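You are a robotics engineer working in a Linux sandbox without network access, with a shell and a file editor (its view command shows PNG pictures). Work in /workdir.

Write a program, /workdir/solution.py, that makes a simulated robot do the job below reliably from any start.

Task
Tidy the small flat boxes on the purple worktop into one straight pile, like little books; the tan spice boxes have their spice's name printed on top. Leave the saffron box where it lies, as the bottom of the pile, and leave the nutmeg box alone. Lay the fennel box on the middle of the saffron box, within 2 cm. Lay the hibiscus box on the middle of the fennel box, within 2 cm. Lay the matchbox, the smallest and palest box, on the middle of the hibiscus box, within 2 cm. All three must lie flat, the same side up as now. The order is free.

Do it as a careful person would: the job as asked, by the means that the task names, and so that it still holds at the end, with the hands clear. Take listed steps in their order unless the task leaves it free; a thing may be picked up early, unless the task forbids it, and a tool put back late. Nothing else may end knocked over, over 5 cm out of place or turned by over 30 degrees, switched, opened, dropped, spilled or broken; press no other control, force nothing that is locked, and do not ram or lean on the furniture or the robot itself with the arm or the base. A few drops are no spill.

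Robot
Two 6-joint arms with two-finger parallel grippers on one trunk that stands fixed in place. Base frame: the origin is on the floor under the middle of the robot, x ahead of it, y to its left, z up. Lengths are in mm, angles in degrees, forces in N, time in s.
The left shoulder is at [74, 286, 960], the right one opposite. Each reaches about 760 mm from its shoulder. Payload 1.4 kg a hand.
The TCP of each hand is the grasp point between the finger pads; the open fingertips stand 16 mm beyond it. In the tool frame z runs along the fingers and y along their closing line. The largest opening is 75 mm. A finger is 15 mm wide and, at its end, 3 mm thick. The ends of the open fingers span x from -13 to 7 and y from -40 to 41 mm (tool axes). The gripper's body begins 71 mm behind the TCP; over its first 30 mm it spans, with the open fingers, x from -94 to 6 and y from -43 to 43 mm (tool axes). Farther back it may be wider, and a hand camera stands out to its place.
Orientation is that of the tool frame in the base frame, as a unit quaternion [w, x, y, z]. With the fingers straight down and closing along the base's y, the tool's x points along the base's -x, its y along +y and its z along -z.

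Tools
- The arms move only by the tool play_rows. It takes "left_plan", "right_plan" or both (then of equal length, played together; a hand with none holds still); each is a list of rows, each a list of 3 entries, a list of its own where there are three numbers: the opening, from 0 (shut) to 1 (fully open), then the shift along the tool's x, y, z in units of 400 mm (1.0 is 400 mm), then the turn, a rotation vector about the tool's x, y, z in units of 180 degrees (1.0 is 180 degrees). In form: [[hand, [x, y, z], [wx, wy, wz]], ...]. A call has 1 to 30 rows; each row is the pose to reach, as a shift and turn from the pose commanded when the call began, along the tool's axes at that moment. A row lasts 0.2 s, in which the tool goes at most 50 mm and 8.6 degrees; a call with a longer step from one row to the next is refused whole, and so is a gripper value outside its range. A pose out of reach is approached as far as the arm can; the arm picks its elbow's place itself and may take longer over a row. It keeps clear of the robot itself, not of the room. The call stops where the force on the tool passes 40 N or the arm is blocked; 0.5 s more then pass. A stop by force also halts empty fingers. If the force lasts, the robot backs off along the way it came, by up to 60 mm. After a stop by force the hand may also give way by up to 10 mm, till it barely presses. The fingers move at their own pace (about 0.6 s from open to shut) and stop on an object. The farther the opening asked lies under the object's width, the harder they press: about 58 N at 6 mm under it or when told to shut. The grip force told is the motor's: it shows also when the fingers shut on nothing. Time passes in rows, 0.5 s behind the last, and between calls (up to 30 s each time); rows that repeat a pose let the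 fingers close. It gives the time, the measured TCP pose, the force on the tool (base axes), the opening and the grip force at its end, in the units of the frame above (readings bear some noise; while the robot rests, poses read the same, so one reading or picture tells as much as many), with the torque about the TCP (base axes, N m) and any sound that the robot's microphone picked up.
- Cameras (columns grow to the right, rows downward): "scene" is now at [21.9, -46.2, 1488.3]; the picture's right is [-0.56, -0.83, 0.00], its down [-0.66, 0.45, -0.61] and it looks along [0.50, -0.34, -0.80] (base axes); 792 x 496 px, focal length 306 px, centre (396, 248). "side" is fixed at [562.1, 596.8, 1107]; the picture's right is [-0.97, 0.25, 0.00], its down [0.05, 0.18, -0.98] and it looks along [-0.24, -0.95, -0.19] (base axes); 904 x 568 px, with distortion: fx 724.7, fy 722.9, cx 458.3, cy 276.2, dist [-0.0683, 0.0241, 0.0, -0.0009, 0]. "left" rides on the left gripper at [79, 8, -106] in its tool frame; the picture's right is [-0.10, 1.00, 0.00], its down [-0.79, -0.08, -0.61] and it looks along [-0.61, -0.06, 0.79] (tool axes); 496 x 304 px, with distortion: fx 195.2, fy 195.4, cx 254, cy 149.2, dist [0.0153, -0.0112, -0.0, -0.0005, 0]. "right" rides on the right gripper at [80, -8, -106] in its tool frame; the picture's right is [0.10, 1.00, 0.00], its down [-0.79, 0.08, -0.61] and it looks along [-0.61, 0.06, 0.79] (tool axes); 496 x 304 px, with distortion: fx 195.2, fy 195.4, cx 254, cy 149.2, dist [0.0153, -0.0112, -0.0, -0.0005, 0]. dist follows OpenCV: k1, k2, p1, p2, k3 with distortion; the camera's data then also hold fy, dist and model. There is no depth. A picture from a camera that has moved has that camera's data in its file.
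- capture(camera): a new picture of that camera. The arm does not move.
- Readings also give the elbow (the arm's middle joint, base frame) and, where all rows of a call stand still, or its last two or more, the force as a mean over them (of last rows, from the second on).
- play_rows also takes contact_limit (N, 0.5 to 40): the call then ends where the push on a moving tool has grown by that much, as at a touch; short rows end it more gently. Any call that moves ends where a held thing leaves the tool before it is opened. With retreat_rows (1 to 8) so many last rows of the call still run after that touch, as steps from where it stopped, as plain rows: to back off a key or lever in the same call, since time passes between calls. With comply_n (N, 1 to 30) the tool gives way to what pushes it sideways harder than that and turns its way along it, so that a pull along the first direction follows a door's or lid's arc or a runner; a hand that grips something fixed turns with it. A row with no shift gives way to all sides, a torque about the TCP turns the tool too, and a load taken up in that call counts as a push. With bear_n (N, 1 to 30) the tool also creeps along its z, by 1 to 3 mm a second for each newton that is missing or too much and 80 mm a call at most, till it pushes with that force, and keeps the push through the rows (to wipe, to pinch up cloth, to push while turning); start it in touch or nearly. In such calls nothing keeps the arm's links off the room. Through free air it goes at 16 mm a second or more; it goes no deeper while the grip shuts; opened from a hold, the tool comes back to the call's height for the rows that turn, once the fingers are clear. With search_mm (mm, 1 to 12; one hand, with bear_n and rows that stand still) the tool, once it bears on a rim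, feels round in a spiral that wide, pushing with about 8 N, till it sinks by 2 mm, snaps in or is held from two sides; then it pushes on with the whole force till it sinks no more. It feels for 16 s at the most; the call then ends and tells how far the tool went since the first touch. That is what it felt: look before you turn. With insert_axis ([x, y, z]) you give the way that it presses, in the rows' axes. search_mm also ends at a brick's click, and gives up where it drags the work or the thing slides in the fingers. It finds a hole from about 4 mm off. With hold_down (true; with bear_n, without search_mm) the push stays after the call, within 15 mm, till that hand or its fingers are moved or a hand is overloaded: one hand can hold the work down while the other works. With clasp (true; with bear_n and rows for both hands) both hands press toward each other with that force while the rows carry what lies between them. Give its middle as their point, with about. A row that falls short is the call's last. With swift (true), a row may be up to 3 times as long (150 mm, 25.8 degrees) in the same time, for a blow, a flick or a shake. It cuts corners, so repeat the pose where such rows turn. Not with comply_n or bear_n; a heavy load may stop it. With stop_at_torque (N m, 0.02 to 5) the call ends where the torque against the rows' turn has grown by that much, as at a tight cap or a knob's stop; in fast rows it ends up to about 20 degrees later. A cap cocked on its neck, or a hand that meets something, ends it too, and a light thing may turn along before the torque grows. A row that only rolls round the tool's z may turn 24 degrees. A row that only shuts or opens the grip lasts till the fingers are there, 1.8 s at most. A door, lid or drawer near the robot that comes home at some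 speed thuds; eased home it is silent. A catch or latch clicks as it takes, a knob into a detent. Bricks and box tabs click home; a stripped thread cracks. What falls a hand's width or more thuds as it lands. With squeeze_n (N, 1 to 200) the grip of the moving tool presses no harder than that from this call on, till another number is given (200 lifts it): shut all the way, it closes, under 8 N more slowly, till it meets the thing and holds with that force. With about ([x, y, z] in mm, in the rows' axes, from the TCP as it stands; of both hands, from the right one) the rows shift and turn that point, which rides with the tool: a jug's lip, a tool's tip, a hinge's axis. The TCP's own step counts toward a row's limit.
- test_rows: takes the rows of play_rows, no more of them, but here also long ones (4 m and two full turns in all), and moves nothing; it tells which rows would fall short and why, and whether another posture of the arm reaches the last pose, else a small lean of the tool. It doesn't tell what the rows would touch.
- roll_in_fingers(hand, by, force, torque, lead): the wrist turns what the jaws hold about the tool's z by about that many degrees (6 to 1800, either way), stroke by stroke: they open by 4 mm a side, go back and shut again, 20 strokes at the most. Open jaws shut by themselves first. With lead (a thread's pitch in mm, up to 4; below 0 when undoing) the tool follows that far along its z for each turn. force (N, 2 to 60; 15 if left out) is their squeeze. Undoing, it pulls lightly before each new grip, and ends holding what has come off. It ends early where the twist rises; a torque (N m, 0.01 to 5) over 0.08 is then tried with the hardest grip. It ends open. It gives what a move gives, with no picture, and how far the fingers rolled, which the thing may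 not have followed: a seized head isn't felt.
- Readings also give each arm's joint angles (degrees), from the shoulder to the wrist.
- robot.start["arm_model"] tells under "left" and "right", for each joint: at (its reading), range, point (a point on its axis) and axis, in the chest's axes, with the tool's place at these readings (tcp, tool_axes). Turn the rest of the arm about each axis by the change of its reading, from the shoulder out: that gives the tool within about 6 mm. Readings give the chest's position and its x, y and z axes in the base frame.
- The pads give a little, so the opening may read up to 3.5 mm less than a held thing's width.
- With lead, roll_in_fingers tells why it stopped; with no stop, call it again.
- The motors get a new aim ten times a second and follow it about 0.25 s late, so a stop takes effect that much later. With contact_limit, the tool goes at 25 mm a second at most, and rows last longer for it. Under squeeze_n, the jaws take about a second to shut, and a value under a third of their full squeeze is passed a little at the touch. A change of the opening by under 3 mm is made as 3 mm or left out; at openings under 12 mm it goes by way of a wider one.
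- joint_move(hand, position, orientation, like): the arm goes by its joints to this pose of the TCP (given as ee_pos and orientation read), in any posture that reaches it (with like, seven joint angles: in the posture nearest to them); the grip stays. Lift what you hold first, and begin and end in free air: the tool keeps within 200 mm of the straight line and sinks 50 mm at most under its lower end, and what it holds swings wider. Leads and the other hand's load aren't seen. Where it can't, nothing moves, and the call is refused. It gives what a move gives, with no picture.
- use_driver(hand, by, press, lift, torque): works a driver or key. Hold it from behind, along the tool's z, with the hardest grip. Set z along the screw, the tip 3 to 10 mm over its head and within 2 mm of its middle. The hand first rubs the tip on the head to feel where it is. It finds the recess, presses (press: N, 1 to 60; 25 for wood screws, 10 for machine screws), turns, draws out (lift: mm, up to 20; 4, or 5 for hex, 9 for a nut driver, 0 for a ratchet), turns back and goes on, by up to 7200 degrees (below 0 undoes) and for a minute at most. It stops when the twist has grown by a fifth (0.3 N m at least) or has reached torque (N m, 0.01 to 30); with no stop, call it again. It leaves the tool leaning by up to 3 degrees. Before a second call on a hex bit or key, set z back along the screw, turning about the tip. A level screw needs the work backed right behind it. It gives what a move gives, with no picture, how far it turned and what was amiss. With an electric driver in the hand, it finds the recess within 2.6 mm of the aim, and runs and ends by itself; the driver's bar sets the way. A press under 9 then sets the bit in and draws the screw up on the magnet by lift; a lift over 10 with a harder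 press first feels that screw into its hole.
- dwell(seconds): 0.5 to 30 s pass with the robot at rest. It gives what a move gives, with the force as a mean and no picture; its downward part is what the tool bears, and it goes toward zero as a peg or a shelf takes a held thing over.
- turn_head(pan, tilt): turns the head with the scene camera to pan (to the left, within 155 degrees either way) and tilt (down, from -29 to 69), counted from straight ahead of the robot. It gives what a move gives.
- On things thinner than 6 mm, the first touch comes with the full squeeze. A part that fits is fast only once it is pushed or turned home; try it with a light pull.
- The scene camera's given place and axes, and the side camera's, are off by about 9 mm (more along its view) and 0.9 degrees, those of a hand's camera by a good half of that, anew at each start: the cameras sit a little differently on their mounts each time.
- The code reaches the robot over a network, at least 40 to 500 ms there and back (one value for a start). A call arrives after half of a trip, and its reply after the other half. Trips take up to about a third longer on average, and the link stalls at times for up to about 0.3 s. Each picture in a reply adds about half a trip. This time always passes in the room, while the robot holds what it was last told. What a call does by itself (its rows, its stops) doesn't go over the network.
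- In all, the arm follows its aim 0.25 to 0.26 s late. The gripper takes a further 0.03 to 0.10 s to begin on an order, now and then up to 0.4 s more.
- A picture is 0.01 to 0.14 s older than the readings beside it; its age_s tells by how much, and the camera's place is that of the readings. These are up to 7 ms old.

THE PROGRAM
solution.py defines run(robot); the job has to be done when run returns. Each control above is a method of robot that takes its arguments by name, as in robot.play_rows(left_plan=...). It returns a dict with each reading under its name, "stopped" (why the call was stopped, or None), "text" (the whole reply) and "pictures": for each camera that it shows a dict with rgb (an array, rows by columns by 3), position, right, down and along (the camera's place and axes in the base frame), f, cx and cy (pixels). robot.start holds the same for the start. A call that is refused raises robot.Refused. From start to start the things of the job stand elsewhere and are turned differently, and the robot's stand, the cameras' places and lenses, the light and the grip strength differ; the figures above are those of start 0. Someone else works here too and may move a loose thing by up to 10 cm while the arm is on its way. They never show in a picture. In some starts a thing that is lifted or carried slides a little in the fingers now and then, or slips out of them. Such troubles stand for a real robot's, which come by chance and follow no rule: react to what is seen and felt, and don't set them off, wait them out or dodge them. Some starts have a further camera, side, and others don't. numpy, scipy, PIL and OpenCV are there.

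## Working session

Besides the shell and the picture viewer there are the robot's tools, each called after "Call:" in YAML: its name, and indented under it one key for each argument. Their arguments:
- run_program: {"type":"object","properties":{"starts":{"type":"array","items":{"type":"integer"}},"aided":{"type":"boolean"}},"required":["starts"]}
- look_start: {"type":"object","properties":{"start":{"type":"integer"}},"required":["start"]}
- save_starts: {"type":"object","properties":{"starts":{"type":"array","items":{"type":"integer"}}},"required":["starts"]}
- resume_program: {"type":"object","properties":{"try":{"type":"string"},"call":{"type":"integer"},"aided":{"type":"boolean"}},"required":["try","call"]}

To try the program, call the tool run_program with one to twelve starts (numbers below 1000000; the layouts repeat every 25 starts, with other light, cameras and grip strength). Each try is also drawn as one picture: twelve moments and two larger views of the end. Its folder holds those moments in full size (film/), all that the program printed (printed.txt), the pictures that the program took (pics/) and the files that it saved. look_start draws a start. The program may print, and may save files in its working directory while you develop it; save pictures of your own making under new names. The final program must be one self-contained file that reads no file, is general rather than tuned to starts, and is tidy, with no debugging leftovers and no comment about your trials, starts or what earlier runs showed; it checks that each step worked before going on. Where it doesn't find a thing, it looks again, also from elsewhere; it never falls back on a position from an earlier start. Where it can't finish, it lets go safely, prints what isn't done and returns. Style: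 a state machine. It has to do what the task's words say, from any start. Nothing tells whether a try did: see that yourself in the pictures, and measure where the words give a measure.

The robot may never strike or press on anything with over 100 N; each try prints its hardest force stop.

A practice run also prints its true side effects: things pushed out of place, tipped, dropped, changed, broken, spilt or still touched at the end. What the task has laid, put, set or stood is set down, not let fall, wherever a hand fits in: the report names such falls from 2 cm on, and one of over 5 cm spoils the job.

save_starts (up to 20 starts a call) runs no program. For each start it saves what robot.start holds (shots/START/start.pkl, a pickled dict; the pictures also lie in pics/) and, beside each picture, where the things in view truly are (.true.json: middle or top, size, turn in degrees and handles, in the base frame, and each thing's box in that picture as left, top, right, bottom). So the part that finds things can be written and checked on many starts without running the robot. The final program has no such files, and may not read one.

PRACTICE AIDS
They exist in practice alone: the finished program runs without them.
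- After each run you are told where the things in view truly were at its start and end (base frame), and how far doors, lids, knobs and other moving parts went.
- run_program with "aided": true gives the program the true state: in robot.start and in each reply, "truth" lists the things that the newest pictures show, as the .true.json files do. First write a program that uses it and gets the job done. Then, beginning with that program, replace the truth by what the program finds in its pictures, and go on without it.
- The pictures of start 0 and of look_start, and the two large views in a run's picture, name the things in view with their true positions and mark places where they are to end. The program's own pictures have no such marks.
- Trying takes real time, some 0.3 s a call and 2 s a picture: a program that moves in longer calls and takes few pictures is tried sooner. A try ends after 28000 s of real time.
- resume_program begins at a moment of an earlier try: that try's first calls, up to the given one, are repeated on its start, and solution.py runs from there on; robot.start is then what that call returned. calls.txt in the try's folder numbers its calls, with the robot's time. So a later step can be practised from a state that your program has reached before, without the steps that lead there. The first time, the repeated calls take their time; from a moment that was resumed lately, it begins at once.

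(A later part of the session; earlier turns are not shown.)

```bash
cd /workdir/dev; cat parts/b_vision.py
```

```text
# ------------------------------------------------------------------------------------------ vision

def camera_pose(picture):
    axes = np.column_stack([picture["right"], picture["down"], picture["along"]])
    return Pose(np.array(picture["position"], float), upright(axes))


def sample(image, pixels):
    pixels = np.asarray(pixels, np.float32)
    values = cv2.remap(image, pixels.reshape(-1, pixels.shape[-2], 2), None, cv2.INTER_LINEAR,
                       borderMode=cv2.BORDER_REPLICATE)
    return values.reshape(pixels.shape[:-1])


def blurred(image, sigma):
    return cv2.GaussianBlur(image, (0, 0), sigma) if sigma else image


def morphed(image, operation, size):
    return cv2.morphologyEx(image, operation, np.ones((size, size)))


class View:
    """A picture with the pose of its camera, and a mask of what is known to stand in the way."""

    def __init__(self, picture, camera):
        self.camera = camera
        self.focal = np.array([picture["f"], picture.get("fy", picture["f"])])
        self.middle = np.array([picture["cx"], picture["cy"]])
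        self.distortion = picture.get("dist", np.zeros(5))
        self.red, self.green, self.blue = cv2.split(picture["rgb"].astype(np.float32))
        self.tan = blurred(self.green - self.blue, 0.6)      # positive on a box, negative on purple
        self.pale = np.minimum(self.green, self.blue)        # highest on the matchbox
        self.clear = np.zeros_like(self.green)
        self.clear[2:-2, 2:-2] = 1

    def project(self, points):
        own = (points - self.camera.position) @ self.camera.axes
        x, y = (own[..., i] / np.maximum(own[..., 2], 1.0) for i in (0, 1))
        k1, k2, p1, p2, k3 = self.distortion
        r2 = np.minimum(x * x + y * y, 3.0)
        radial = 1 + r2 * (k1 + r2 * (k2 + r2 * k3))
        return self.middle + self.focal * np.stack(
            [x * (radial + 2 * p1 * y) + p2 * (r2 + 2 * x * x),
             y * (radial + 2 * p2 * x) + p1 * (r2 + 2 * y * y)], axis=-1)

    def on_plane(self, pixels, height):
        """The points at that height which the pixels show, for a lens without distortion."""
        rays = np.insert((pixels - self.middle) / self.focal, 2, 1.0, axis=-1) @ self.camera.axes.T
        return self.camera.position + rays * (height - self.camera.position[2]) / rays[..., 2:]

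    def silhouette(self, points):
        """A mask of the points' convex hull."""
        mask = np.zeros(self.green.shape, np.uint8)
        pixels = np.clip(self.project(points), -2000, 2000)
        cv2.fillConvexPoly(mask, cv2.convexHull(np.round(pixels * 8).astype(np.int32)), 1, shift=3)
        return mask

    def hide(self, points):
        self.clear[morphed(self.silhouette(points), cv2.MORPH_DILATE, 5) > 0] = 0

    def sees(self, pixels):
        return sample(self.clear, pixels) > 0.99


def find_edges(image, pixels, normals, reach):
    """Along each normal, the place where the image falls most steeply, and by how much."""
    steps = np.arange(-reach - 1, reach + 1.01, 0.5)
    lines = pixels[:, None] + steps[:, None] * normals[:, None]
    across = normals[:, None, ::-1] * [1, -1]
    profile = sum(sample(image, lines + k * across) for k in (-0.7, 0, 0.7)) / 3
    fall = profile[:, :-4] - profile[:, 4:]
    best = fall[:, 1:-1].argmax(axis=1) + 1
    before, peak, after = (fall[np.arange(len(best)), best + k] for k in (-1, 0, 1))
    finer = np.clip(0.5 * (before - after) / np.minimum(before - 2 * peak + after, -1e-6), -1, 1)
    return pixels + (steps[best + 2] + 0.5 * finer)[:, None] * normals, peak


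def pose_slopes(view, points, pivot):
    """How the points' pixels move as they turn about the pivot and shift: (points, 2, 6)."""
    moves = [np.cross(np.radians(e), points - pivot) for e in np.eye(3)] + list(np.eye(3))
    pixels = view.project(points)
    return np.stack([(view.project(points + 0.01 * move) - pixels) / 0.01 for move in moves], axis=-1)


def calibrate_mount(picture, nominal):
    """The hand camera's pose in tool axes, fitted to the open fingers, and what share of their outline fits."""
    counts = (10, 10, 3, 4, 14)
    sides = np.diff(FINGER_OUTLINE, axis=0)
    points = np.vstack([start + np.outer((np.arange(n) + 0.5) / n, side)
                        for start, side, n in zip(FINGER_OUTLINE, sides, counts)])
    points = mirrored(points + [0, FULL_OPENING / 2, 0])
    tangents = np.repeat(sides / np.linalg.norm(sides, axis=1)[:, None], counts, axis=0)
    tangents = np.vstack([tangents, tangents * [-1, 1, -1]])
    view, prior, error = View(picture, nominal), np.diag([0.4] * 3 + [0.004] * 3), np.zeros(6)
    dark_grey = -blurred(np.minimum(np.abs(view.red - view.green) + np.maximum(view.green - 110, 0), 45), 0.5)
    for reach in (18, 14, 10, 7, 4, 3, 2.5, 2.5):
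        pixels = view.project(points)
        normals = (view.project(points + tangents) - pixels)[:, ::-1] * [-1, 1]
        normals /= np.linalg.norm(normals, axis=1)[:, None]
        edges, strength = find_edges(dark_grey, pixels, normals, reach)
        for _ in range(3):
            miss = np.sum((view.project(points) - edges) * normals, axis=1)
            slopes = -np.einsum("nk,nkj->nj", normals, pose_slopes(view, points, view.camera.position))
            weights = (strength > 8) / (1 + (miss / (reach / 4)) ** 2)
            error -= np.linalg.solve(slopes.T * weights @ slopes + prior,
                                     slopes.T @ (weights * miss) + prior @ error)
            view.camera = Pose(nominal.position + error[3:], rotation(error[:3]) @ nominal.axes)
    return view.camera, np.mean((np.abs(miss) < 1) & (strength > 8))


def rim_points(view, box, count=80):
    """Points round a spice box's silhouette or round the matchbox's top, in the box's own axes."""
    eye = box.inverse @ view.camera
    if box.name == "matchbox":
        points = CUBE[1::2] * box.half
    else:
        balls = CUBE * (box.half - SPICE_ROUNDING)
        first = np.cross(balls - eye.position, [0.3, 0.9, 0.1])
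        second = np.cross(balls - eye.position, first)
        first, second = (v / np.linalg.norm(v, axis=1)[:, None] for v in (first, second))
        points = np.vstack([balls + SPICE_ROUNDING * (np.cos(a) * first + np.sin(a) * second)
                            for a in np.radians(np.arange(0, 360, 15))])
    own = eye.inverse.points(points)
    flat = own[:, :2] / np.maximum(own[:, 2:], 1.0)
    hull = cv2.convexHull((flat * 200).astype(np.float32), returnPoints=False).ravel()
    hull = np.append(hull, hull[0])
    way = np.append(0, np.cumsum(np.linalg.norm(np.diff(flat[hull], axis=0), axis=1)))
    stops = np.linspace(0, way[-1], count, endpoint=False)
    return np.column_stack([np.interp(stops, way, points[hull, k]) for k in range(3)])


def word_ink(name, x, y, blur):
    """The ink of a box's word at places on its top, blurred by (along, across) mm."""
    word = cv2.GaussianBlur(np.pad(WORDS[name], 40), (0, 0), sigmaX=blur[0] * WORD_SCALE,
                            sigmaY=blur[1] * WORD_SCALE)
    middle = (np.array(word.shape[::-1]) - 1) / 2
    return sample(word, middle + WORD_SCALE * np.stack([x, -y], axis=-1))


def label_points(box, pitch):
    """A grid over the word and the blank margin round it, in the box's own axes."""
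    length, width = (23.5, 10) if box.name == "matchbox" else (33, 17)
    x, y = grid(np.linspace(-length, length, int(2 * length / pitch)),
                np.linspace(-width, width, int(2 * width / pitch)))
    return np.column_stack([x, y, np.full_like(x, box.half[2])])


def fit_box(view, box, tilt_doubt, height_doubt, blurs=(2.0, 1.2, 0.6, 0.0), rim_weight=1.0):
    """Refine a box's pose on its word and its rim; the doubts say how far it may tip and rise."""
    normal, anchor = box.axes[:, 2], box.position
    prior = np.zeros((6, 6))
    prior[:3, :3] = (np.eye(3) - np.outer(normal, normal)) / tilt_doubt ** 2
    prior[3:, 3:] = np.outer(normal, normal) / height_doubt ** 2
    face = view.pale if box.name == "matchbox" else view.tan + 0.15 * view.green
    for blur in blurs:
        ends = view.project(box.points(np.eye(3) * [1, 1, 0] + UP * box.half[2]))
        scale = np.linalg.norm(ends[:2] - ends[2], axis=1) + 1e-3          # px per mm, along and across
        label = label_points(box, np.clip(0.8 / scale.max(), 1.0, 2.0))
        ink = word_ink(box.name, label[:, 0], label[:, 1], np.clip(np.hypot(0.7, blur) / scale, 0.2, 8))
        u, v = (label[:, :2] / 30).T
        shading = np.column_stack([ink, ink * u, ink * v, u ** 0, u, v, u * u, u * v, u ** 3])
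        image = blurred(view.green, blur)
        gradients = [cv2.Sobel(image, -1, *order, ksize=3) / 8 for order in ((1, 0), (0, 1))]

        rim = rim_points(view, box)
        pixels = view.project(box.points(rim))
        normals = (np.roll(pixels, -1, axis=0) - np.roll(pixels, 1, axis=0))[:, ::-1] * [1, -1]
        normals /= np.linalg.norm(normals, axis=1)[:, None] + 1e-9
        normals *= np.sign(np.sum(normals * (pixels - pixels.mean(axis=0))))
        edges, strength = find_edges(face, pixels, normals, 1.5 + 1.5 * blur)
        in_sight = view.sees(edges) & view.sees(edges + 2 * normals)
        found = in_sight & (strength > 12)

        trust = np.ones(len(label))
        for _ in range(3):
            points = box.points(label)
            pixels = view.project(points)
            seen = view.sees(pixels)
            if seen.mean() < 0.3:
                return replace(box, score=0.0, rim=0.0)
            light = sample(image, pixels)
            weights = trust * seen
            solver = np.linalg.pinv(shading.T * weights @ shading) @ (shading.T * weights)
            levels = solver @ light
            contrast = max(-levels[0], 30.0)
            miss = (light - shading @ levels) / contrast
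            trust = 1 / (1 + (miss / 0.25) ** 2)
            slopes = np.einsum("kn,nkj->nj", [sample(g, pixels) for g in gradients],
                               pose_slopes(view, points, box.position)) / contrast
            slopes -= shading @ (solver @ slopes)
            weights = trust * seen * 3000 * min(scale.prod(), 1.0) / len(label)
            hessian, pull = slopes.T * weights @ slopes, slopes.T @ (weights * miss)

            points = box.points(rim)
            miss = np.sum((view.project(points) - edges) * normals, axis=1)
            slopes = np.einsum("nk,nkj->nj", normals, pose_slopes(view, points, box.position))
            weights = rim_weight * found / (1 + (miss / (0.4 + 0.5 * blur)) ** 2)
            hessian, pull = hessian + slopes.T * weights @ slopes, pull + slopes.T @ (weights * miss)

            strayed = np.append(np.degrees(np.cross(normal, box.axes[:, 2])), box.position - anchor)
            step = -np.linalg.solve(hessian + prior + 0.01 * np.eye(6), pull + prior @ strayed)
            step /= max(1.0, np.abs(step).max() / 5)
            box = replace(box, position=box.position + step[3:], axes=rotation(step[:3]) @ box.axes)
    plain = shading[seen, 3:]
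    light, ink = (v[seen] - plain @ np.linalg.lstsq(plain, v[seen], rcond=None)[0] for v in (light, ink))
    return replace(box, score=-light @ ink / (np.linalg.norm(light) * np.linalg.norm(ink) + 1e-9),
                   rim=np.sum(found & (np.abs(miss) < 1)) / max(in_sight.sum(), len(rim) / 2))


def search_boxes(view, names, near, radius, turns=range(0, 180, 5)):
    """Rough poses for the named boxes in the plane of near's top: the best few for either way round."""
    pitch = 2.0

    def window(length, width):
        return np.meshgrid(*(np.arange(-(v // pitch), v // pitch + 1) * pitch for v in (length, width)))

    def match(image, pattern):
        scores = cv2.matchTemplate(image.astype(np.float32), pattern.astype(np.float32), cv2.TM_CCOEFF_NORMED)
        return np.pad(scores, [(n // 2, n // 2) for n in pattern.shape], constant_values=-1)

    x, y = window(radius + 62, radius + 62)
    pixels = view.project(near.points(np.dstack([x, y, np.full_like(x, near.half[2])])))
    seen, light = view.sees(pixels), sample(view.green, pixels)
    speckle = np.random.default_rng(0).normal(0, 0.02, x.shape)       # keeps blank areas from matching
    tan = np.clip(sample(view.tan, pixels) / 20, 0, 1)
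    pale = morphed(sample(view.pale, pixels), cv2.MORPH_CLOSE, 3) / 255
    ink = (1 - light / (morphed(light, cv2.MORPH_CLOSE, 5) + 1)) * morphed(tan, cv2.MORPH_CLOSE, 5)
    ink = blurred(ink * seen, 0.5) + speckle
    faces = {False: np.where(seen, tan, 0.5) + speckle, True: np.where(seen, pale, 0.4) + speckle}

    shapes, words = {}, {}
    for name in names:
        small, half = name == "matchbox", replace(near, name=name).half
        u, v = window(half[0] + 8, half[1] + 8)
        shapes[small] = blurred(((np.abs(u) < half[0]) & (np.abs(v) < half[1])) * 1.0, 1.0)
        words[name] = word_ink(name, *window(half[0] - 5, 14 if small else 18), (1.5, 1.5))
    peaks, outside = [], np.hypot(x, y) > radius
    for spin in turn("z", turns):
        source = (np.dstack([x, y]) @ spin[:2, :2].T - x[0, 0]) / pitch
        shape_scores = {small: match(sample(faces[small], source), shapes[small]) for small in shapes}
        turned_ink = sample(ink, source)
        for name, flip in itertools.product(names, (1, -1)):
            scores = shape_scores[name == "matchbox"] + match(turned_ink, words[name][::flip, ::flip])
            scores[outside] = -1
            for k in zip(*np.nonzero((scores == morphed(scores, cv2.MORPH_DILATE, 21)) & (scores > 0.3))):
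                box = Box(spin @ [x[k], y[k], near.half[2]], spin * [flip, flip, 1], name, scores[k])
                peaks.append((box, flip))
    best = {}
    for box, flip in sorted(peaks, key=lambda peak: -peak[0].score):
        rivals = best.setdefault((box.name, flip), [])
        if len(rivals) < 1 + radius // 40 and all(box.apart(rival) > 25 for rival in rivals):
            rivals.append(box)
    return [near @ box.raised(-box.half[2]) for rivals in best.values() for box in rivals]


def find_box(view, near, radius, turns=range(-20, 21, 5)):
    """The box as a hand camera shows it within radius of where it is expected, or None.

    Where glare hides the word, the outline will do, but only close to the expected place.
    """
    def merit(box):
        moved = near.inverse @ box
        return box.score + box.rim - 0.25 * np.linalg.norm(moved.position) / radius - 0.01 * moved.tilt

    def best_fit(guesses):
        return max((fit_box(view, guess, tilt_doubt=6, height_doubt=15) for guess in guesses), key=merit)

    planes = [near.shifted(height * near.axes[:, 2]) for height in (0, -10, 10)]
    box = best_fit([near] + [rough for plane in planes
                             for rough in search_boxes(view, [near.name], plane, radius, turns)])
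    for _ in range(3):                   # the fit may have caught one letter off, or wrong way round
        if box.score + box.rim > 1.8:
            break
        shifts = np.vstack([np.outer((-10, -5, 5, 10), box.axes[:, 0]),
                            np.outer((-0.06, 0.06), box.position - view.camera.position)])
        other = best_fit([box.shifted(shift) for shift in shifts] + [box.reversed])
        if merit(other) < merit(box) + 0.02:
            break
        box = other
    outlined = box.rim > 0.85 or box.score + box.rim > 1.3
    return box if box.score > 0.85 or outlined and np.linalg.norm(box.position - near.position) < 40 else None


def find_load(view, held):
    """The box in the grip, or None. The pads may set it straight, and it may slide a little between them."""
    def merit(box):
        return box.score + box.rim - np.linalg.norm(box.position - held.position) / 25

    across = held.axes[:, np.abs(held.axes[1, :2]).argmax()]
    squaring = rotation(np.degrees(np.cross(across * np.sign(across[1]), [0, 1, 0])))
    straight = replace(held, position=held.position * [1, 0, 1], axes=squaring @ held.axes)
    fits = [fit_box(view, guess, tilt_doubt=6, height_doubt=15) for guess in (held, straight)]
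    box = max(fits + [find_box(view, straight, 25) or fits[0]], key=merit)
    return box if merit(box) > 0.85 else None


def white_balanced(picture):
    """The picture with its bright parts, which are mostly wall, brought to a standard grey."""
    rgb = picture["rgb"]
    bright = (rgb[..., 1] > np.percentile(rgb[..., 1], 65)) & (rgb.max(axis=-1) < 250)
    return {**picture, "rgb": rgb * 190.0 / rgb[bright].mean(axis=0)}


class Overview(View):
    """The head camera's picture: the worktop's outline and the boxes whose words can be read.

    The matchbox is told by its outline too, of which less shows on the pile than on the purple.
    """

    def __init__(self, picture, matchbox_piled):
        super().__init__(white_balanced(picture), camera_pose(picture))
        purple = (self.red - self.green > 12) & (self.tan < -6) & (self.red > self.blue - 10)
        count, labels, stats, _ = cv2.connectedComponentsWithStats(
            morphed(purple.astype(np.uint8), cv2.MORPH_OPEN, 3))
        if count < 2:
            raise Setback("the worktop is not in view")
        pixels = np.argwhere(labels == 1 + stats[1:, cv2.CC_STAT_AREA].argmax())[:, ::-1]
        hull = cv2.convexHull(pixels.astype(np.int32))[:, 0]
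        self.worktop = self.on_plane(hull, WORKTOP_Z)
        patches = self.silhouette(self.worktop) * (self.tan > 8) * (self.green > 50)
        self.patches = morphed(morphed(patches, cv2.MORPH_CLOSE, 3), cv2.MORPH_OPEN, 3)
        self.boxes = {}
        for box in sorted(self.candidates(), key=lambda box: -box.score - box.rim / 4):
            if box.name == "matchbox" and box.rim < (0.55 if matchbox_piled else 0.85):
                continue
            if all(box.name != other.name and box.apart(other) > 35 for other in self.boxes.values()):
                self.boxes[box.name] = box

    def candidates(self):
        count, labels, stats, _ = cv2.connectedComponentsWithStats(self.patches)
        for label in range(1, count):
            if 80 < stats[label, cv2.CC_STAT_AREA] < 8000:
                points = self.on_plane(np.argwhere(labels == label)[:, ::-1], WORKTOP_Z + LAYER)
                near = flat_box(PILE[0], points.mean(axis=0), 0, 0)
                radius = np.linalg.norm(points - near.position, axis=1).max() - 25
                for rough in search_boxes(self, NAMES, near, np.clip(radius, 12, 120)):
                    for level in {0, NAMES.index(rough.name) % len(PILE)}:
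                        box = fit_box(self, self.at_level(rough, level), tilt_doubt=0.05, height_doubt=0.05,
                                      blurs=(0.8, 0.4, 0.0), rim_weight=0.3 if rough.name == "matchbox" else 0.05)
                        if box.score + box.rim / 4 > 0.8:
                            yield replace(self.at_level(box, 0), score=box.score, rim=box.rim)

    def at_level(self, box, level):
        """Where a box that was seen lies, if so many others are under it."""
        pixel = self.project(box.position + UP * box.half[2])
        top = self.on_plane(pixel, WORKTOP_Z + level * LAYER + 2 * box.half[2])
        return flat_box(box.name, top, level, box.yaw)

    def fit_under(self, top, hidden, others):
        """Shift the boxes under a pile's top to fill the patch round it; also tells what misfit remains."""
        def cover(boxes):
            return np.max([self.silhouette(box.points(rim_points(self, box))) for box in boxes], axis=0)

        hidden = [box.shifted((top.position - hidden[0].position) * [1, 1, 0]) for box in hidden]
        known = np.max([self.silhouette(box.corners) for box in [top] + others], axis=0)
        evidence = (2 * self.patches.astype(np.float32) - 1) * (1 - known)
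        shifts = np.column_stack(grid(*[np.arange(-14, 14.1, 0.5)] * 2))
        votes = sample(evidence, np.argwhere(cover(hidden))[:, ::-1] + shifts[:, None]).sum(axis=1)
        middle, best = hidden[0].position, (votes - np.linalg.norm(shifts, axis=1)).argmax()
        shift = self.on_plane(self.project(middle) + shifts[best], middle[2]) - middle
        hidden = [box.shifted(shift) for box in hidden]

        model = cover([top] + hidden)
        labels = cv2.connectedComponents(self.patches | model)[1]
        patch = self.patches * (labels == labels[model > 0].max())
        strays = [(cv2.distanceTransform(1 - (mask | known), cv2.DIST_L2, 5) * within).max()
                  for mask, within in ((model, patch), (patch, model))]
        return hidden, max(strays) * (middle - self.camera.position) @ self.camera.axes[:, 2] / self.focal[0]
```

```bash
cd /workdir/dev; cat parts/c_arm.py parts/d_plan.py
```

```text
# ---------------------------------------------------------------------------------------- the arms

ARM_BASE = np.array([60.0, 300.0, 960.0])            # the left arm's first axis, at shoulder height
SHOULDER, UPPER_ARM, FOREARM, FOREARM_BEND, WRIST_LINK = 20.0, 264.0, 252.2, 13.8, 74.0
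WRIST = np.array([-44.0, 0.0, -166.3])               # in tool axes
LEAST_MARGIN = 4.0
MOST_LAG = 32.0                          # the joints' friction alone never holds the hand so far off its aim
FAST, STEADY, SLOW = 40.0, 25.0, 8.0                 # mm per row


def hand_points(opening):
    """The points of the hand that could touch something, in tool axes."""
    finger = np.vstack([FINGER_OUTLINE[:3], FINGER_BACK]) + [0, opening / 2, 0]
    return mirrored(np.vstack([finger, HOUSING]))


class Arm:
    """One arm with its camera.

    aim is the pose commanded, reading the pose that the motors tell, and hand the true pose among
    the boxes: the reading with the correction that the hand camera last measured.
    """

    def __init__(self, robot, side):
        self.robot, self.side = robot, side
        self.base = ARM_BASE * [1, SIDES[side], 1]
        self.rest = Pose(np.array([250.0, 440.0 * SIDES[side], 1000.0]),
                         turn("z", 30 * SIDES[side]) @ FINGERS_DOWN)
        self.read(robot.start)
        self.aim, self.opening = self.reading, FULL_OPENING
        self.correction = Pose(np.zeros(3), np.eye(3))
        picture = self.capture()
        self.nominal_mount = self.reading.inverse @ camera_pose(picture)
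        self.mount, self.mount_fit = calibrate_mount(picture, self.nominal_mount)
        self.held = None                 # the box between the fingers, in tool axes
        self.shunned = []                # the poses of the hand in which a step has failed

    def read(self, reply):
        w, x, y, z = reply[self.side + "_orientation"]
        self.reading = Pose(np.array(reply[self.side + "_ee_pos"], float),
                            Rotation.from_quat([x, y, z, w]).as_matrix())
        self.width = reply[self.side + "_grip_width"]

    @property
    def hand(self):
        return Pose(self.reading.position + self.correction.position, self.correction.axes @ self.reading.axes)

    def correct(self, hand):
        self.correction = Pose(hand.position - self.reading.position, upright(hand.axes @ self.reading.axes.T))

    def capture(self):
        return self.robot.capture(camera=self.side)["pictures"][self.side]

    def look(self, calibrate=False):
        """A new view in tool axes, with the hand masked; a load is measured anew and masked too."""
        picture = self.capture()
        self.reading = camera_pose(picture) @ self.nominal_mount.inverse
        if calibrate:
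            mount, fit = calibrate_mount(picture, self.nominal_mount)
            if fit >= self.mount_fit:
                self.mount, self.mount_fit = mount, fit
        view, spread = View(picture, self.mount), [0, self.width / 2, 0]
        if self.held:
            load = find_load(view, self.held)
            if not load:
                raise Setback(f"the {self.held.name} has turned in the grip")
            self.held = load
            view.hide(load.corners)
        for finger in np.split(mirrored(np.vstack([FINGER_OUTLINE, FINGER_ROOT]) + spread), 2):
            view.hide(finger)
        view.hide(mirrored(FINGER_ROOT + spread))
        return view

    # Reach.

    def command_for(self, poses):
        """What to command for these true poses, if the arm trails its aim as it does now."""
        return Pose(poses.position + self.aim.position - self.hand.position,
                    self.aim.axes @ self.hand.axes.T @ poses.axes)

    def margins(self, commands):
        """How far inside the arm's reach and the wrist's roll the commands lie; a degree counts 2 mm."""
        wrist = commands.position + commands.axes @ WRIST - self.base
        axes = turn("z", -bearing(wrist)) @ commands.axes
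        pitch = np.arctan2(axes[..., 0, 2], -axes[..., 2, 2])
        out = np.hypot(wrist[..., 0], wrist[..., 1]) - SHOULDER - WRIST_LINK * np.sin(pitch)
        up = wrist[..., 2] + WRIST_LINK * np.cos(pitch)
        span = np.hypot(out, up)
        forearm = np.arctan2(up, out) - np.arccos(
            np.clip((FOREARM ** 2 + span ** 2 - UPPER_ARM ** 2) / (2 * FOREARM * span), -1, 1))
        bend = 90 - FOREARM_BEND + np.degrees(forearm - pitch)
        roll = np.arccos(np.clip(-axes[..., 0, 0] * np.cos(pitch) - axes[..., 2, 0] * np.sin(pitch), -1, 1))
        return np.minimum(UPPER_ARM + FOREARM - span, 2 * (89 - np.abs(bend))), 2 * (118 - np.degrees(roll))

    def eased(self, commands):
        """An array of commands, each drawn in and tipped outward as far as the arm's reach needs."""
        ease = np.arange(0, 30, 0.25)[:, None]
        outward = turn("z", bearing(commands.position + commands.axes @ WRIST - self.base))
        options = Pose(commands.position - 3 * ease[..., None] * outward[..., 0],
                       outward @ turn("y", -ease) @ np.swapaxes(outward, -1, -2) @ commands.axes)
        reach = np.minimum(self.margins(options)[0], LEAST_MARGIN)
        return options[reach.argmax(axis=0), np.arange(reach.shape[1])]

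    # Moves.

    def play(self, poses, **options):
        steps = self.aim.inverse @ poses
        rows = [[float(self.opening / FULL_OPENING), (shift / 400).tolist(), (spin / 180).tolist()]
                for shift, spin in zip(steps.position, rotation_vector(steps.axes))]
        reply = self.robot.play_rows(**{self.side + "_plan": rows}, **options)
        self.read(reply)
        self.aim = self.reading if reply["stopped"] else poses[-1]
        if reply["stopped"]:
            raise Setback(f"the {self.side} arm was stopped: {reply['stopped']}")

    def set_opening(self, opening, **options):
        self.opening = min(opening, FULL_OPENING)
        self.play(self.aim[None], **options)

    def follow(self, commands, pace):
        """Go through an array of commands, starting and stopping gently."""
        positions = np.vstack([self.aim.position, commands.position])
        axes = np.concatenate([self.aim.axes[None], commands.axes])
        way = np.append(0, np.cumsum(1e-3 + np.maximum(np.linalg.norm(np.diff(positions, axis=0), axis=1) / pace,
                                                       angle_between(axes[1:], axes[:-1]) / 8)))
        turns, calls = Slerp(way, Rotation.from_matrix(axes)), int(np.ceil(way[-1] / 19))
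        count = int(np.ceil(np.pi / 2 * way[-1] / calls))
        for call in range(calls):
            stops = (call + (1 - np.cos(np.pi * np.arange(1, count + 1) / count)) / 2) / calls * way[-1]
            self.play(Pose(np.column_stack([np.interp(stops, way, p) for p in positions.T]),
                           turns(np.minimum(stops, way[-1])).as_matrix()))

    def move_to(self, pose, pace=SLOW):
        self.follow(self.eased(self.command_for(pose)[None]), pace)
        if np.linalg.norm(self.reading.position - self.aim.position) > MOST_LAG:
            self.slacken()
            raise Setback(f"the {self.side} hand is held up on its way")

    def slacken(self):
        """Stop pressing: aim at where the hand is."""
        self.follow(self.reading.raised([1.0]), SLOW)

    def rise(self, height):
        """Go straight up; a second move makes up for what the joints' friction has swallowed."""
        goal = self.hand.raised(height)
        self.follow(self.eased(self.command_for(self.hand.raised(np.linspace(0, height, 8)))), 2 * SLOW)
        if self.hand.position[2] < goal.position[2] - 5:
            self.move_to(goal)

    def touch(self, goal):
        """Sink in short steps till the hand stalls, then stop pressing; tells if that was near the goal.

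        The joints' friction alone can hold the hand a centimetre or two over its aim.
        """
        while self.hand.position[2] > goal.position[2] - 20:
            before, step = self.reading.position[2], goal.position - self.hand.position
            step = np.clip(step * [0.7, 0.7, 1], [-3, -3, -10], [3, 3, -4])
            self.follow(self.eased(self.aim.shifted(step[None])), SLOW)
            lag = self.reading.position[2] - self.aim.position[2]
            arrived = self.hand.position[2] < goal.position[2] + 8
            if self.reading.position[2] > before - 1.5 and lag > (11 if arrived else MOST_LAG - 4):
                self.slacken()
                return arrived
        return False

    def lower_load(self):
        """Let the load down right where it is, onto whatever is there."""
        if self.held and self.width > 10:
            self.touch(self.hand.raised(WORKTOP_Z - (self.hand @ self.held).corners[:, 2].min()))

    def withdraw(self):
        """Let go and lift the hand clear; fingers that are shut on nothing open only up there."""
        self.held = None
        if self.width > 10 and self.opening == 0:
            self.set_opening(self.width + 12)
        self.rise(np.clip(WORKTOP_Z + 110 - self.hand.position[2], 5, 80))
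        self.set_opening(FULL_OPENING)

    def polar(self, pose):
        offset = pose.position - self.base
        heading, roll, pitch = Rotation.from_matrix(pose.axes @ FINGERS_DOWN).as_euler("ZXY", degrees=True)
        return np.array([np.hypot(*offset[:2]), bearing(offset), offset[2],
                         wrap(heading - bearing(offset)), roll, pitch])

    def travel(self, goal, boxes, spare=0.0):
        """Swing to the goal round the arm's base, with some height to spare over the boxes; a load is kept low."""
        radius, azimuth, height, heading, roll, pitch = np.linspace(self.polar(self.hand), self.polar(goal), 41).T
        path = Pose(self.base + turn("z", azimuth)[..., 0] * radius[:, None],
                    turn("z", azimuth + heading) @ turn("x", roll) @ turn("y", pitch) @ FINGERS_DOWN)
        commands = self.command_for(path.raised(height))
        end, own = self.eased(commands[-1:]), hand_points(self.width)
        if self.held:
            own = np.vstack([own, self.held.corners])
        for _ in range(2):
            points = self.eased(commands).points(own) + self.hand.position - self.aim.position
            floor = WORKTOP_Z + (LAYER + 20 if self.held else 4 * LAYER + 20)
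            for box in boxes:
                floor = np.maximum(floor, box.top + 22 - 0.25 * np.maximum(box.distance(points) - 60, 0))
            commands = commands.raised(np.maximum(floor + spare - points[..., 2], 0).max(axis=1))
        commands = self.eased(commands)
        self.follow(Pose(np.vstack([commands.position, end.position]), np.concatenate([commands.axes, end.axes])),
                    STEADY if self.held else FAST)

    def park(self):
        if np.linalg.norm(self.reading.position - self.rest.position) > 60:
            self.travel(self.rest, [])


# ---------------------------------------------------------------------------------------- planning

BEYOND = 100.0                           # the cost of a pose that the arm cannot take
MOST_LEAN = 52.0                         # any more, and the hand's camera comes close to the worktop
PLAY = 15.0                              # how much wider than a box the fingers open


@dataclass(eq=False)
class Plan:
    """One box's move with one grip: onto the support, or without one onto a free spot."""
    arm: Arm
    box: Box
    width: float
    pick: Pose
    goal: Box
    support: Box
    cost: float


def possible_grips(box, quarter):
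    """Hand poses in the box's axes that pinch its long sides or, turned by a quarter, its ends.

    On a pile the fingertips stay higher, so as not to catch the box below.
    """
    lean, offset = grid(range(-30, 41, 5), np.linspace(-0.6, 0.6, 9))
    length, width = 2 * (box.half[1::-1] if quarter else box.half[:2])
    over_ground = (5.5 if box.is_raised else 3.5) + 6.3 * np.abs(np.sin(np.radians(lean)))
    tips = np.column_stack([offset * length / 2, np.zeros_like(lean), over_ground - box.half[2]])
    axes = turn("y", -lean) @ FINGERS_DOWN
    grips = Pose(np.zeros(3), turn("z", 90 * quarter)) @ Pose(tips - axes @ FINGERTIP, axes)
    return grips, width, (lean / 22) ** 2 + (lean > 35) + (offset / 0.28) ** 2 + 2 * quarter


def beside(box, others):
    """Those of the other boxes that do not lie wholly lower than this one."""
    return [other for other in others if other.top > box.position[2] - 2]


def pose_costs(arm, poses, width, obstacles):
    """What speaks against hand poses: little reach to spare, little room, a failure in a like pose."""
    commands = arm.command_for(poses)
    margin = np.min([*arm.margins(commands), *arm.margins(commands.raised(18.0))], axis=0)
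    costs = (np.clip(30 - margin, 0, 30) / 10) ** 2
    costs += (margin < LEAST_MARGIN) * (BEYOND + 5 * (LEAST_MARGIN - margin))
    costs += BEYOND * (-poses.axes[..., 2, 2] < np.cos(np.radians(MOST_LEAN)))
    for failed in arm.shunned:
        costs += 4 * ((angle_between(poses.axes, failed.axes) < 18) & (poses.apart(failed) < 100))
    near = margin > -20
    points = poses[near].points(hand_points(width + PLAY))
    room = np.full(len(points), 16.0)
    for box in obstacles:
        over = np.maximum(points[..., 2] - box.top, 0)
        room = np.minimum(room, np.hypot(box.distance(points), over).min(axis=-1))
    costs[near] += ((16 - room) / 4) ** 2 + BEYOND * (room < 1)
    return costs


def cheapest(poses, costs):
    """For each grip, the cheapest of its variants."""
    index = costs.argmin(axis=0), np.arange(costs.shape[1])
    return poses[index], costs[index]


def pick_poses(arm, box, grips, width, obstacles):
    """The hand may come a little askew: the closing fingers set the box straight."""
    flip, twist, roll = (v[:, None] for v in grid((0, 180), range(-15, 16, 3), range(-4, 5, 2)))
    axes = turn("z", twist) @ turn("x", roll) @ grips.axes
    askew = Pose(grips.position + (grips.axes - axes) @ FINGERTIP, axes)
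    poses = box @ Pose(np.zeros(3), turn("z", flip)) @ askew.raised(0.6 * np.abs(roll))
    effort = angle_between(poses.axes, arm.hand.axes) / 90 + poses.apart(arm.hand) / 300
    awkward = (twist / 6) ** 2 + (roll / 1.5) ** 2
    return cheapest(poses, pose_costs(arm, poses, width, beside(box, obstacles)) + awkward + effort)


def place_poses(arm, goal, grips, width, obstacles):
    """A box is laid in line with its goal, or as nearly so as the arm's reach allows."""
    skews = [0, 90] + [sign * angle for angle in (2, 4, 6, 9, 12, 16, 24, 40, 60) for sign in (1, -1)]
    flip, skew, roll = (v[:, None] for v in grid((0, 180), skews, range(-6, 7, 2)))
    askew = Pose(np.zeros(3), turn("z", flip + skew) @ turn("x", roll)).raised(0.45 * np.abs(roll))
    poses = goal @ askew @ grips
    untidy = np.minimum((skew / 2.5) ** 2, 25 + np.abs(skew) / 3) + (roll / 2.5) ** 2
    effort = angle_between(poses.axes, arm.hand.axes) / 180
    return cheapest(poses, pose_costs(arm, poses, width, beside(goal, obstacles)) + untidy + effort)


def well_inside(worktop, place):
    return cv2.pointPolygonTest(worktop[:, :2].astype(np.float32), tuple(place[:2]), True) > 70


def free_spots(name, worktop, obstacles):
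    """Places for the box, in several turns, well inside the worktop and away from other boxes."""
    x, y, yaw = grid(range(310, 600, 30), range(-420, 421, 60), range(0, 180, 30))
    places = np.column_stack([x, y, np.zeros_like(x)])
    free = np.array([well_inside(worktop, place) for place in places])
    for box in obstacles:
        free &= box.distance(places) > 85
    return flat_box(name, places[free], 0, yaw[free])


def box_on(name, support):
    box = replace(support, name=name)
    return box.shifted(support.axes[:, 2] * (support.half[2] + box.half[2]))


def plan_move(arms, box, support, boxes, worktop, detour_cost):
    """The best way to bring the box onto the support; without a support, just out of the way."""
    obstacles = [other for other in boxes if other is not box]
    spots = free_spots(box.name, worktop, obstacles)
    either_way = spots[:, None] @ Pose(np.zeros((2, 3)), turn("z", (0, 180)))
    direct, detours, onward = [], [], np.full(len(spots.position), np.inf if support else 0.0)
    for arm, quarter in itertools.product(arms, (0, 1) if box.name == "matchbox" else (0,)):
        grips, width, grip_costs = possible_grips(box, quarter)
        picks, pick_costs = pick_poses(arm, box, grips, width, obstacles)
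        spot_costs = grip_costs + pose_costs(arm, either_way[:, :, None] @ grips, width, obstacles).min(axis=1)
        detours.append((arm, width, picks, pick_costs + spot_costs))
        if support:
            goal = box_on(box.name, support)
            place_costs = place_poses(arm, goal, grips, width, obstacles)[1]
            onward = np.minimum(onward, (spot_costs + place_costs).min(axis=1))
            costs = pick_costs + grip_costs + place_costs
            direct.append(Plan(arm, box, width, picks[costs.argmin()], goal, support, costs.min()))
    plans = direct
    for arm, width, picks, costs in detours:
        costs = costs + (onward + detour_cost + spots.apart(box) / 200)[:, None]
        if costs.size:
            spot, grip = np.unravel_index(costs.argmin(), costs.shape)
            plans.append(Plan(arm, box, width, picks[grip], spots[spot], None, costs.min()))
    if not plans:
        raise Setback("the worktop has no free spot")
    return min(plans, key=lambda plan: plan.cost)


def plan_drag(arms, box, obstacles, worktop):
    """The best way to drag the box, with the fingertips on its top, to where it can be gripped."""
    heading, lean = grid(range(0, 360, 30), range(0, 41, 10))
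    axes = turn("z", heading) @ turn("y", -lean) @ FINGERS_DOWN
    presses = Pose(box.position - axes @ FINGERTIP, axes).raised(box.half[2] + 6.3 * np.sin(np.radians(lean)))
    face = np.column_stack(grid((-0.9, 0, 0.9), (-0.9, 0, 0.9), [0])) * box.half
    grips, width, grip_costs = possible_grips(box, 0)
    spread, plans = width - 35, []
    for direction, length in itertools.product(turn("z", range(0, 360, 30))[..., 0], (30, 60)):
        goal = flat_box(box.name, box.position + length * direction, 0, box.yaw)
        if well_inside(worktop, goal.position) and all(other.distance(goal.points(face)).all() for other in obstacles):
            onward = min((pick_poses(arm, goal, grips, width, obstacles)[1] + grip_costs).min() for arm in arms)
            poses = presses.shifted(np.linspace(0, length, 3)[:, None, None] * direction)
            for arm in arms:
                costs = pose_costs(arm, poses, spread, obstacles).max(axis=0) + (lean / 22) ** 2 + onward + length / 20
                plans.append(Plan(arm, box, spread, presses[costs.argmin()], goal, None, costs.min()))
    if all(plan.cost >= BEYOND for plan in plans):
        raise Setback(f"the {box.name} can neither be gripped nor dragged clear")
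    return min(plans, key=lambda plan: plan.cost)


def lookout(arm, view, place, support, boxes, tried):
    """A new pose near the place, over bare worktop, from which the camera sees the support past the load.

    The arm should be stretched about as far as at the place, since the readings' error changes with that.
    """
    direction, distance, height = grid(range(0, 360, 20), range(0, 141, 20), (22, 40))
    poses = place.shifted(turn("z", direction)[..., 0] * distance[:, None]).raised(height)
    face = np.column_stack(grid(np.linspace(-50, 50, 11), np.linspace(-40, 40, 9), [support.half[2]]))
    seen = view.sees(view.project(poses.inverse.points(support.points(face)))).mean(axis=1)
    eye = (poses @ view.camera).position - support.position
    size = np.log(np.maximum(eye[:, 2], 1) / np.linalg.norm(eye, axis=1) ** 3)
    room = np.min([box.distance((poses @ arm.held).position) for box in boxes], axis=0)
    margins = arm.margins(arm.command_for(poses))
    bend, bend_at_place = (np.sqrt(np.clip(arm.margins(arm.command_for(p))[0], 0, 50)) for p in (poses, place))
    merit = (6 * seen + 0.7 * size - distance / 150 - height / 60 + np.minimum(room, 45) / 60
             + np.minimum(np.min(margins, axis=0) - LEAST_MARGIN, 0) / 8 - 0.5 * np.abs(bend - bend_at_place))
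    for pose in tried:
        merit -= np.maximum(90 - poses.apart(pose), 0) / 30
    return poses[merit.argmax()]
```

```bash
cd /workdir/dev; cat parts/e_job.py
```

```text
# ----------------------------------------------------------------------------------------- the job

HEAD_POSES = ((0, 52), (0, 62), (20, 50), (-20, 50))         # pan and tilt
SWEEP = [(x, y) for y in (360, 120, -120, -360) for x in (400, 540)]
ANY_TURN = range(0, 180, 5)
SQUEEZE = 30.0                           # N
PRESS = 14.0                             # how far under a box's top the soft arm aims to drag it
MOST_APPROACHES, MOST_SETBACKS, MOST_LOOKOUTS, MOST_VAIN_SEARCHES = 40, 12, 3, 2


class State(Enum):
    SURVEY = auto()                      # park the arms and find the boxes with the head camera
    CHOOSE = auto()                      # check how the pile lies and plan the next move
    SEARCH = auto()                      # look for a missing box with the hand cameras
    APPROACH = auto()                    # hover over the box and measure it with the hand camera
    DRAG = auto()                        # drag a box clear that lies too close to another for a grip
    GRIP = auto()
    LIFT = auto()
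    CARRY = auto()
    AIM = auto()                         # measure the pile and the load in one picture
    SET_DOWN = auto()
    RELEASE = auto()
    RECOVER = auto()                     # decide how to go on after a setback
    PUT_BACK = auto()                    # set the load down where it came from
    GIVE_UP = auto()
    DONE = auto()


class Job:
    """The state machine: each state is the method of its name, which gives the next state."""

    def __init__(self, robot):
        self.robot = robot
        self.arms = [Arm(robot, side) for side in SIDES]
        self.overview = self.plan = self.view = self.correction_at_grip = None
        self.boxes = {}                  # the boxes by name, as last seen
        self.lies_on = {}                # the name of each piled box's support
        self.sighted = set()             # the boxes seen since the last move
        self.missing = None              # the name of the box to search for
        self.task = None                 # the names of the box to move and of its support
        self.lookouts = []               # from where the support has been looked for with this load
        self.approved = None             # the pile's top, as it lay when it was found right
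        self.detours = dict.fromkeys(PILE, 0)
        self.piled = 0                   # how many boxes are known to lie right on the saffron box
        self.head_doubt = 40             # how far the head camera may be thought to misplace a box
        self.approaches = self.setbacks = self.vain_searches = 0

    def run(self):
        state = State.SURVEY
        while state is not State.DONE:
            try:
                state = getattr(self, state.name.lower())()
            except Exception as trouble:             # whatever it is, a load has to be put down safely
                print(f"{state.name}: {trouble}")
                self.setbacks += 1
                state = State.RECOVER if self.setbacks <= MOST_SETBACKS else State.GIVE_UP

    # What is known of the boxes.

    def under(self, name):
        """The names of the boxes under this one, from the top down."""
        return [self.lies_on[name]] + self.under(self.lies_on[name]) if name in self.lies_on else []

    def uncovered(self, names):
        return [name for name in names if name not in self.lies_on.values()]

    def topmost(self, name):
        return next(top for top in self.uncovered(NAMES) if top == name or name in self.under(top))

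    def other_boxes(self):
        return [box for box in self.boxes.values() if box.name != self.plan.box.name]

    def take_in(self, overview):
        """Bring the places of the boxes, and which lies on which, in line with the head's picture."""
        def apart(name, place, level):
            return overview.at_level(overview.boxes[name], level).apart(place)

        def stays(name):
            return name in overview.boxes and apart(name, self.boxes[name], len(self.under(name))) < 40

        covered = {name for name in self.lies_on.values() if name in overview.boxes and stays(self.topmost(name))
                   and (stays(name) or overview.boxes[name].score < 0.8)}
        self.sighted = set(overview.boxes) - covered
        self.lies_on = {name: lower for name, lower in self.lies_on.items() if lower not in self.sighted}
        for name in PILE[1:]:            # a box that has slipped may have fallen on another
            for lower in self.uncovered(sorted(set(self.boxes) - self.sighted)):
                if name in self.sighted and apart(name, self.boxes[lower], len(self.under(lower)) + 1) < 55:
                    self.lies_on.setdefault(name, lower)
        for name in sorted(self.sighted):
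            self.boxes[name] = overview.at_level(overview.boxes[name], len(self.under(name)))

    def note(self, seen, last=None):
        """Note where a hand camera has found a box, allowing for the hand's own error."""
        if seen.tilt < 12:
            place = last if last and seen.apart(last) < 25 else seen
            seen = flat_box(seen.name, place.position, len(self.under(seen.name)), seen.yaw)
        self.boxes[seen.name] = seen
        self.sighted.add(seen.name)
        return seen

    def lies_right(self, name):
        """Measure in the head's picture how the pile's top lies on the rest; a second try may be less neat."""
        top, under = self.boxes[name], self.under(name)
        if self.approved and self.approved.name == name and self.approved.apart(top) < 4:
            return True
        others = [box for box in self.boxes.values() if box.name not in [name] + under]
        hidden, misfit = self.overview.fit_under(top, [self.boxes[lower] for lower in under], others)
        self.boxes.update(zip(under, hidden))
        print(f"The {name} lies {top.apart(hidden[0]):.0f} mm from the middle of the {under[0]}.")
        leeway = 1.5 * min(self.detours[name], 2)
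        self.approved = top if top.apart(hidden[0]) < 14 + leeway and misfit < 14 + 2 * leeway else None
        return self.approved is top

    # Steps that several states share.

    def replan(self):
        name, support = self.task
        self.plan = plan_move(self.arms, self.boxes[name], self.boxes.get(support), self.boxes.values(),
                              self.overview.worktop, detour_cost=4 * (1 + self.detours[name]) ** 2)

    def hover(self, arm, pose):
        """Bring one hand there, with the other out of its way, and look."""
        for other in self.arms:
            if other is not arm:
                other.park()
        arm.travel(pose, self.boxes.values())
        return arm.look(calibrate=True)

    def locate(self, view, box, radius):
        """Find the box with the hand camera, and learn from it where the hand truly is."""
        arm = self.plan.arm
        expected = arm.hand.inverse @ box
        seen = find_box(view, expected, radius)
        if not seen:
            return None
        if seen.axes[:, 0] @ expected.axes[:, 0] < 0:
            seen = seen.reversed
        measured = arm.hand @ seen
        if angle_between(measured.axes, box.axes) > 10 or abs(measured.position[2] - box.position[2]) > 24:
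            return measured              # it is the box that lies otherwise than was thought
        arm.correct(box @ seen.inverse)
        return box

    def steer(self, height, sideways, upward):
        """Bring the hand to that height over the planned grip, within the two tolerances."""
        arm, box, goal = self.plan.arm, self.plan.box, self.plan.pick.raised(height)
        for _ in range(8):
            before = arm.reading.position[2]
            arm.move_to(goal)
            if self.locate(arm.look(), box, 15) is not box:
                raise Setback(f"the {box.name} is no longer where it was")
            miss = arm.hand.points(FINGERTIP[None])[0] - goal.points(FINGERTIP[None])[0]
            stalled = arm.reading.position[2] > max(before - 1.5, arm.aim.position[2] + 20)
            if (abs(miss @ goal.axes[:, 1]) < sideways and -upward - 2 < miss[2] < upward + 2 * stalled
                    and np.linalg.norm(miss[:2]) < 7 and abs(wrap(arm.hand.yaw - goal.yaw)) < 3):
                return
            if stalled:
                break
        raise Setback(f"the fingers do not get round the {box.name}")

    def gripping(self):
        return self.plan.arm.opening == 0 and abs(self.plan.arm.width - self.plan.width) < 7

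    def check_load(self):
        if not self.gripping():
            raise Setback(f"the {self.plan.box.name} is no longer in the grip")
        self.view = self.plan.arm.look()

    def place_pose(self):
        plan = self.plan
        poses, costs = place_poses(plan.arm, plan.goal, plan.arm.held.inverse[None], plan.width, self.other_boxes())
        if costs[0] >= BEYOND:
            raise Setback(f"the place for the {plan.box.name} is out of reach with this grip")
        return poses[0]

    # The states.

    def survey(self):
        self.plan, overviews = None, []
        for arm in self.arms:
            arm.park()
        for pan, tilt in HEAD_POSES:
            self.robot.turn_head(pan=pan, tilt=tilt)
            picture = self.robot.capture(camera="scene")["pictures"]["scene"]
            overviews.append(Overview(picture, "matchbox" in self.lies_on))
            if set(self.uncovered(NAMES)) <= set(overviews[-1].boxes):
                break
        self.overview = max(overviews, key=lambda overview: len(overview.boxes))
        self.take_in(self.overview)
        return State.CHOOSE

    def choose(self):
        self.piled = max(k for k, name in enumerate(PILE) if self.under(name)[::-1] == list(PILE[:k]))
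        needed = PILE[self.piled:self.piled + 2]
        for name in needed:
            self.missing = self.topmost(name)
            if self.missing not in self.sighted:
                return State.SEARCH
        blockers = [self.topmost(name) for name in needed if self.topmost(name) != name]
        if blockers:
            self.task = blockers[0], None
        elif self.piled and not self.lies_right(needed[0]):
            print(f"The {needed[0]} is laid anew.")
            self.piled -= 1
            self.task = needed[0], None
        elif len(needed) == 1:
            print("The pile is done.")
            return State.DONE
        else:
            self.task = needed[1], needed[0]
        self.replan()
        return State.APPROACH

    def search(self):
        name, last = self.missing, self.boxes.get(self.missing)
        spots = [flat_box(name, np.array([x, y, 0.0]), 0, 0) for x, y in SWEEP]
        for spot in ([last] if last else []) + spots:
            arm = min(self.arms, key=lambda arm: abs(arm.base[1] - spot.position[1]))
            axes = turn("z", bearing(spot.position - arm.base)) @ turn("y", -25) @ FINGERS_DOWN
            view = self.hover(arm, Pose(spot.position - 130 * axes[:, 2], axes))
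            guesses = [(spot, 170)]
            if spot is last:             # it may have fallen against another box, and lean on it
                guesses += [(Box(spot.position + 12 * UP, heading @ turn("x", 35), name), 60)
                            for heading in turn("z", range(0, 360, 45))]
            for guess, radius in guesses:
                seen = find_box(view, arm.hand.inverse @ guess, radius, ANY_TURN)
                if seen and seen.score > 0.85 and seen.rim > 0.5:
                    self.note(arm.hand @ seen, last)
                    return State.CHOOSE
        print(f"The {name} is not to be seen lying face up.")
        self.vain_searches += 1
        return State.SURVEY if self.vain_searches < MOST_VAIN_SEARCHES else State.GIVE_UP

    def approach(self):
        self.approaches += 1
        if self.approaches > MOST_APPROACHES:
            return State.GIVE_UP
        arm, name, hovered = self.plan.arm, self.plan.box.name, self.plan.pick
        view = self.hover(arm, hovered.raised(55))
        box = self.locate(view, self.boxes[name], self.head_doubt + 15)
        if not box or np.linalg.norm(arm.correction.position) > self.head_doubt:
            self.head_doubt = min(self.head_doubt + 15, 70)          # unless the box was moved, the head errs
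            raise Setback(f"the {name} is not where it was seen")
        as_expected, self.boxes[name] = box is self.plan.box, box
        self.replan()
        if not as_expected or self.plan.arm is not arm or angle_between(self.plan.pick.axes, hovered.axes) > 20:
            return State.APPROACH
        return State.GRIP if self.plan.cost < BEYOND else State.DRAG

    def drag(self):
        self.plan = plan = plan_drag(self.arms, self.plan.box, self.other_boxes(), self.overview.worktop)
        arm, box = plan.arm, plan.box
        if self.locate(self.hover(arm, plan.pick.raised(45)), box, 55) is not box:
            raise Setback(f"the {box.name} is no longer where it was")
        arm.set_opening(plan.width + PLAY)
        self.steer(height=12.0, sideways=4.0, upward=4.0)
        if not arm.touch(plan.pick):
            raise Setback(f"the fingers do not come to rest on the {box.name}")
        end = arm.hand.shifted((plan.goal.position - box.position) * [1, 1, 0])
        arm.move_to(arm.hand.raised(-PRESS))
        arm.move_to(end)
        arm.slacken()
        arm.withdraw()
        self.boxes[box.name] = plan.goal
        return State.SURVEY

    def grip(self):
        arm, box = self.plan.arm, self.plan.box
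        arm.set_opening(self.plan.width + PLAY)
        arm.move_to(self.plan.pick.raised(35), 2 * SLOW)
        self.steer(height=2 * box.half[2] + 4, sideways=2.0, upward=4.0)
        self.steer(height=0.0, sideways=5.0, upward=1.8)
        arm.slacken()                    # or the hand may jump as the fingers shut
        arm.set_opening(0.0, squeeze_n=SQUEEZE)
        if not self.gripping():
            raise Setback(f"the fingers have not closed on the {box.name}")
        arm.held, self.lookouts, self.correction_at_grip = arm.hand.inverse @ box, [], arm.correction
        return State.LIFT

    def lift(self):
        self.plan.arm.rise(30)
        self.check_load()
        return State.CARRY

    def carry(self):
        arm, support, place = self.plan.arm, self.plan.support, self.place_pose()
        if not support:
            arm.travel(place.raised(25), self.other_boxes())
            return State.SET_DOWN
        if len(self.lookouts) == MOST_LOOKOUTS:
            raise Setback(f"the {support.name} is not where it was seen")
        self.lookouts.append(lookout(arm, self.view, place, support, self.other_boxes(), self.lookouts))
        arm.travel(self.lookouts[-1], self.other_boxes())
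        return State.AIM

    def aim(self):
        arm, support = self.plan.arm, self.plan.support
        self.check_load()
        height = arm.hand.position[2]
        if self.locate(self.view, support, 45) is support:
            arm.correct(arm.hand.raised(min(height + 6 - arm.hand.position[2], 0)))      # rather stay too high
            arm.travel(self.place_pose().raised(22), self.other_boxes())
            return State.SET_DOWN
        seen = find_box(self.view, arm.hand.inverse @ support, 130, ANY_TURN)
        if seen:
            support = self.note(arm.hand @ seen)
            self.plan = replace(self.plan, support=support, goal=box_on(arm.held.name, support))
        return State.CARRY

    def set_down(self):
        arm = self.plan.arm
        self.check_load()
        place = self.place_pose()
        for height in (14, 10, 8):
            arm.move_to(place.raised(height))
            if arm.hand.apart(place) < 1.5 and arm.hand.position[2] < place.position[2] + 14:
                break
        if not arm.touch(place):
            raise Setback(f"the {arm.held.name} does not come to rest where it should")
        return State.RELEASE

    def release(self):
        arm, support, goal = self.plan.arm, self.plan.support, self.plan.goal
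        arm.set_opening(self.plan.width + PLAY)
        if arm.width < self.plan.width + PLAY / 2:
            raise Setback("the fingers have not opened")
        arm.held, self.boxes[goal.name] = None, goal
        if support:
            self.lies_on[goal.name] = support.name
        elif goal is not self.plan.box:
            self.lies_on.pop(goal.name, None)
            self.detours[goal.name] += 1
        arm.rise(45)
        arm.set_opening(FULL_OPENING)
        return State.SURVEY

    def recover(self):
        if not self.plan:
            return State.SURVEY
        arm = self.plan.arm
        arm.set_opening(arm.opening)
        arm.shunned.append(arm.hand)
        if arm.held and self.gripping():
            if self.plan.goal is not self.plan.box:
                return State.PUT_BACK
            arm.lower_load()             # even putting it back has failed
            return State.RELEASE
        if arm.held:
            lost = arm.hand @ arm.held
            self.boxes[lost.name] = flat_box(lost.name, lost.position, 0, lost.yaw)
            self.lies_on.pop(lost.name, None)
        arm.withdraw()
        arm.correction = replace(arm.correction, position=np.zeros(3))
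        return State.SURVEY

    def put_back(self):
        """The load may hang askew, so it travels higher; it levels itself as it comes down."""
        arm, pick = self.plan.arm, self.plan.pick
        self.plan = replace(self.plan, goal=self.plan.box, support=None)
        arm.rise(20)
        arm.correction = self.correction_at_grip
        arm.travel(pick.raised(40), self.other_boxes(), spare=20.0)
        arm.move_to(pick.raised(14))
        arm.touch(pick)
        return State.RELEASE

    def give_up(self):
        for arm in self.arms:
            for step in (arm.lower_load, arm.withdraw, arm.park):
                try:
                    step()
                except (Setback, self.robot.Refused) as trouble:
                    print(trouble)
        for name, support in list(zip(PILE[1:], PILE))[self.piled:]:
            print(f"Not done: the {name} is not known to lie on the {support}.")
        return State.DONE


def run(robot):
    Job(robot).run()
```

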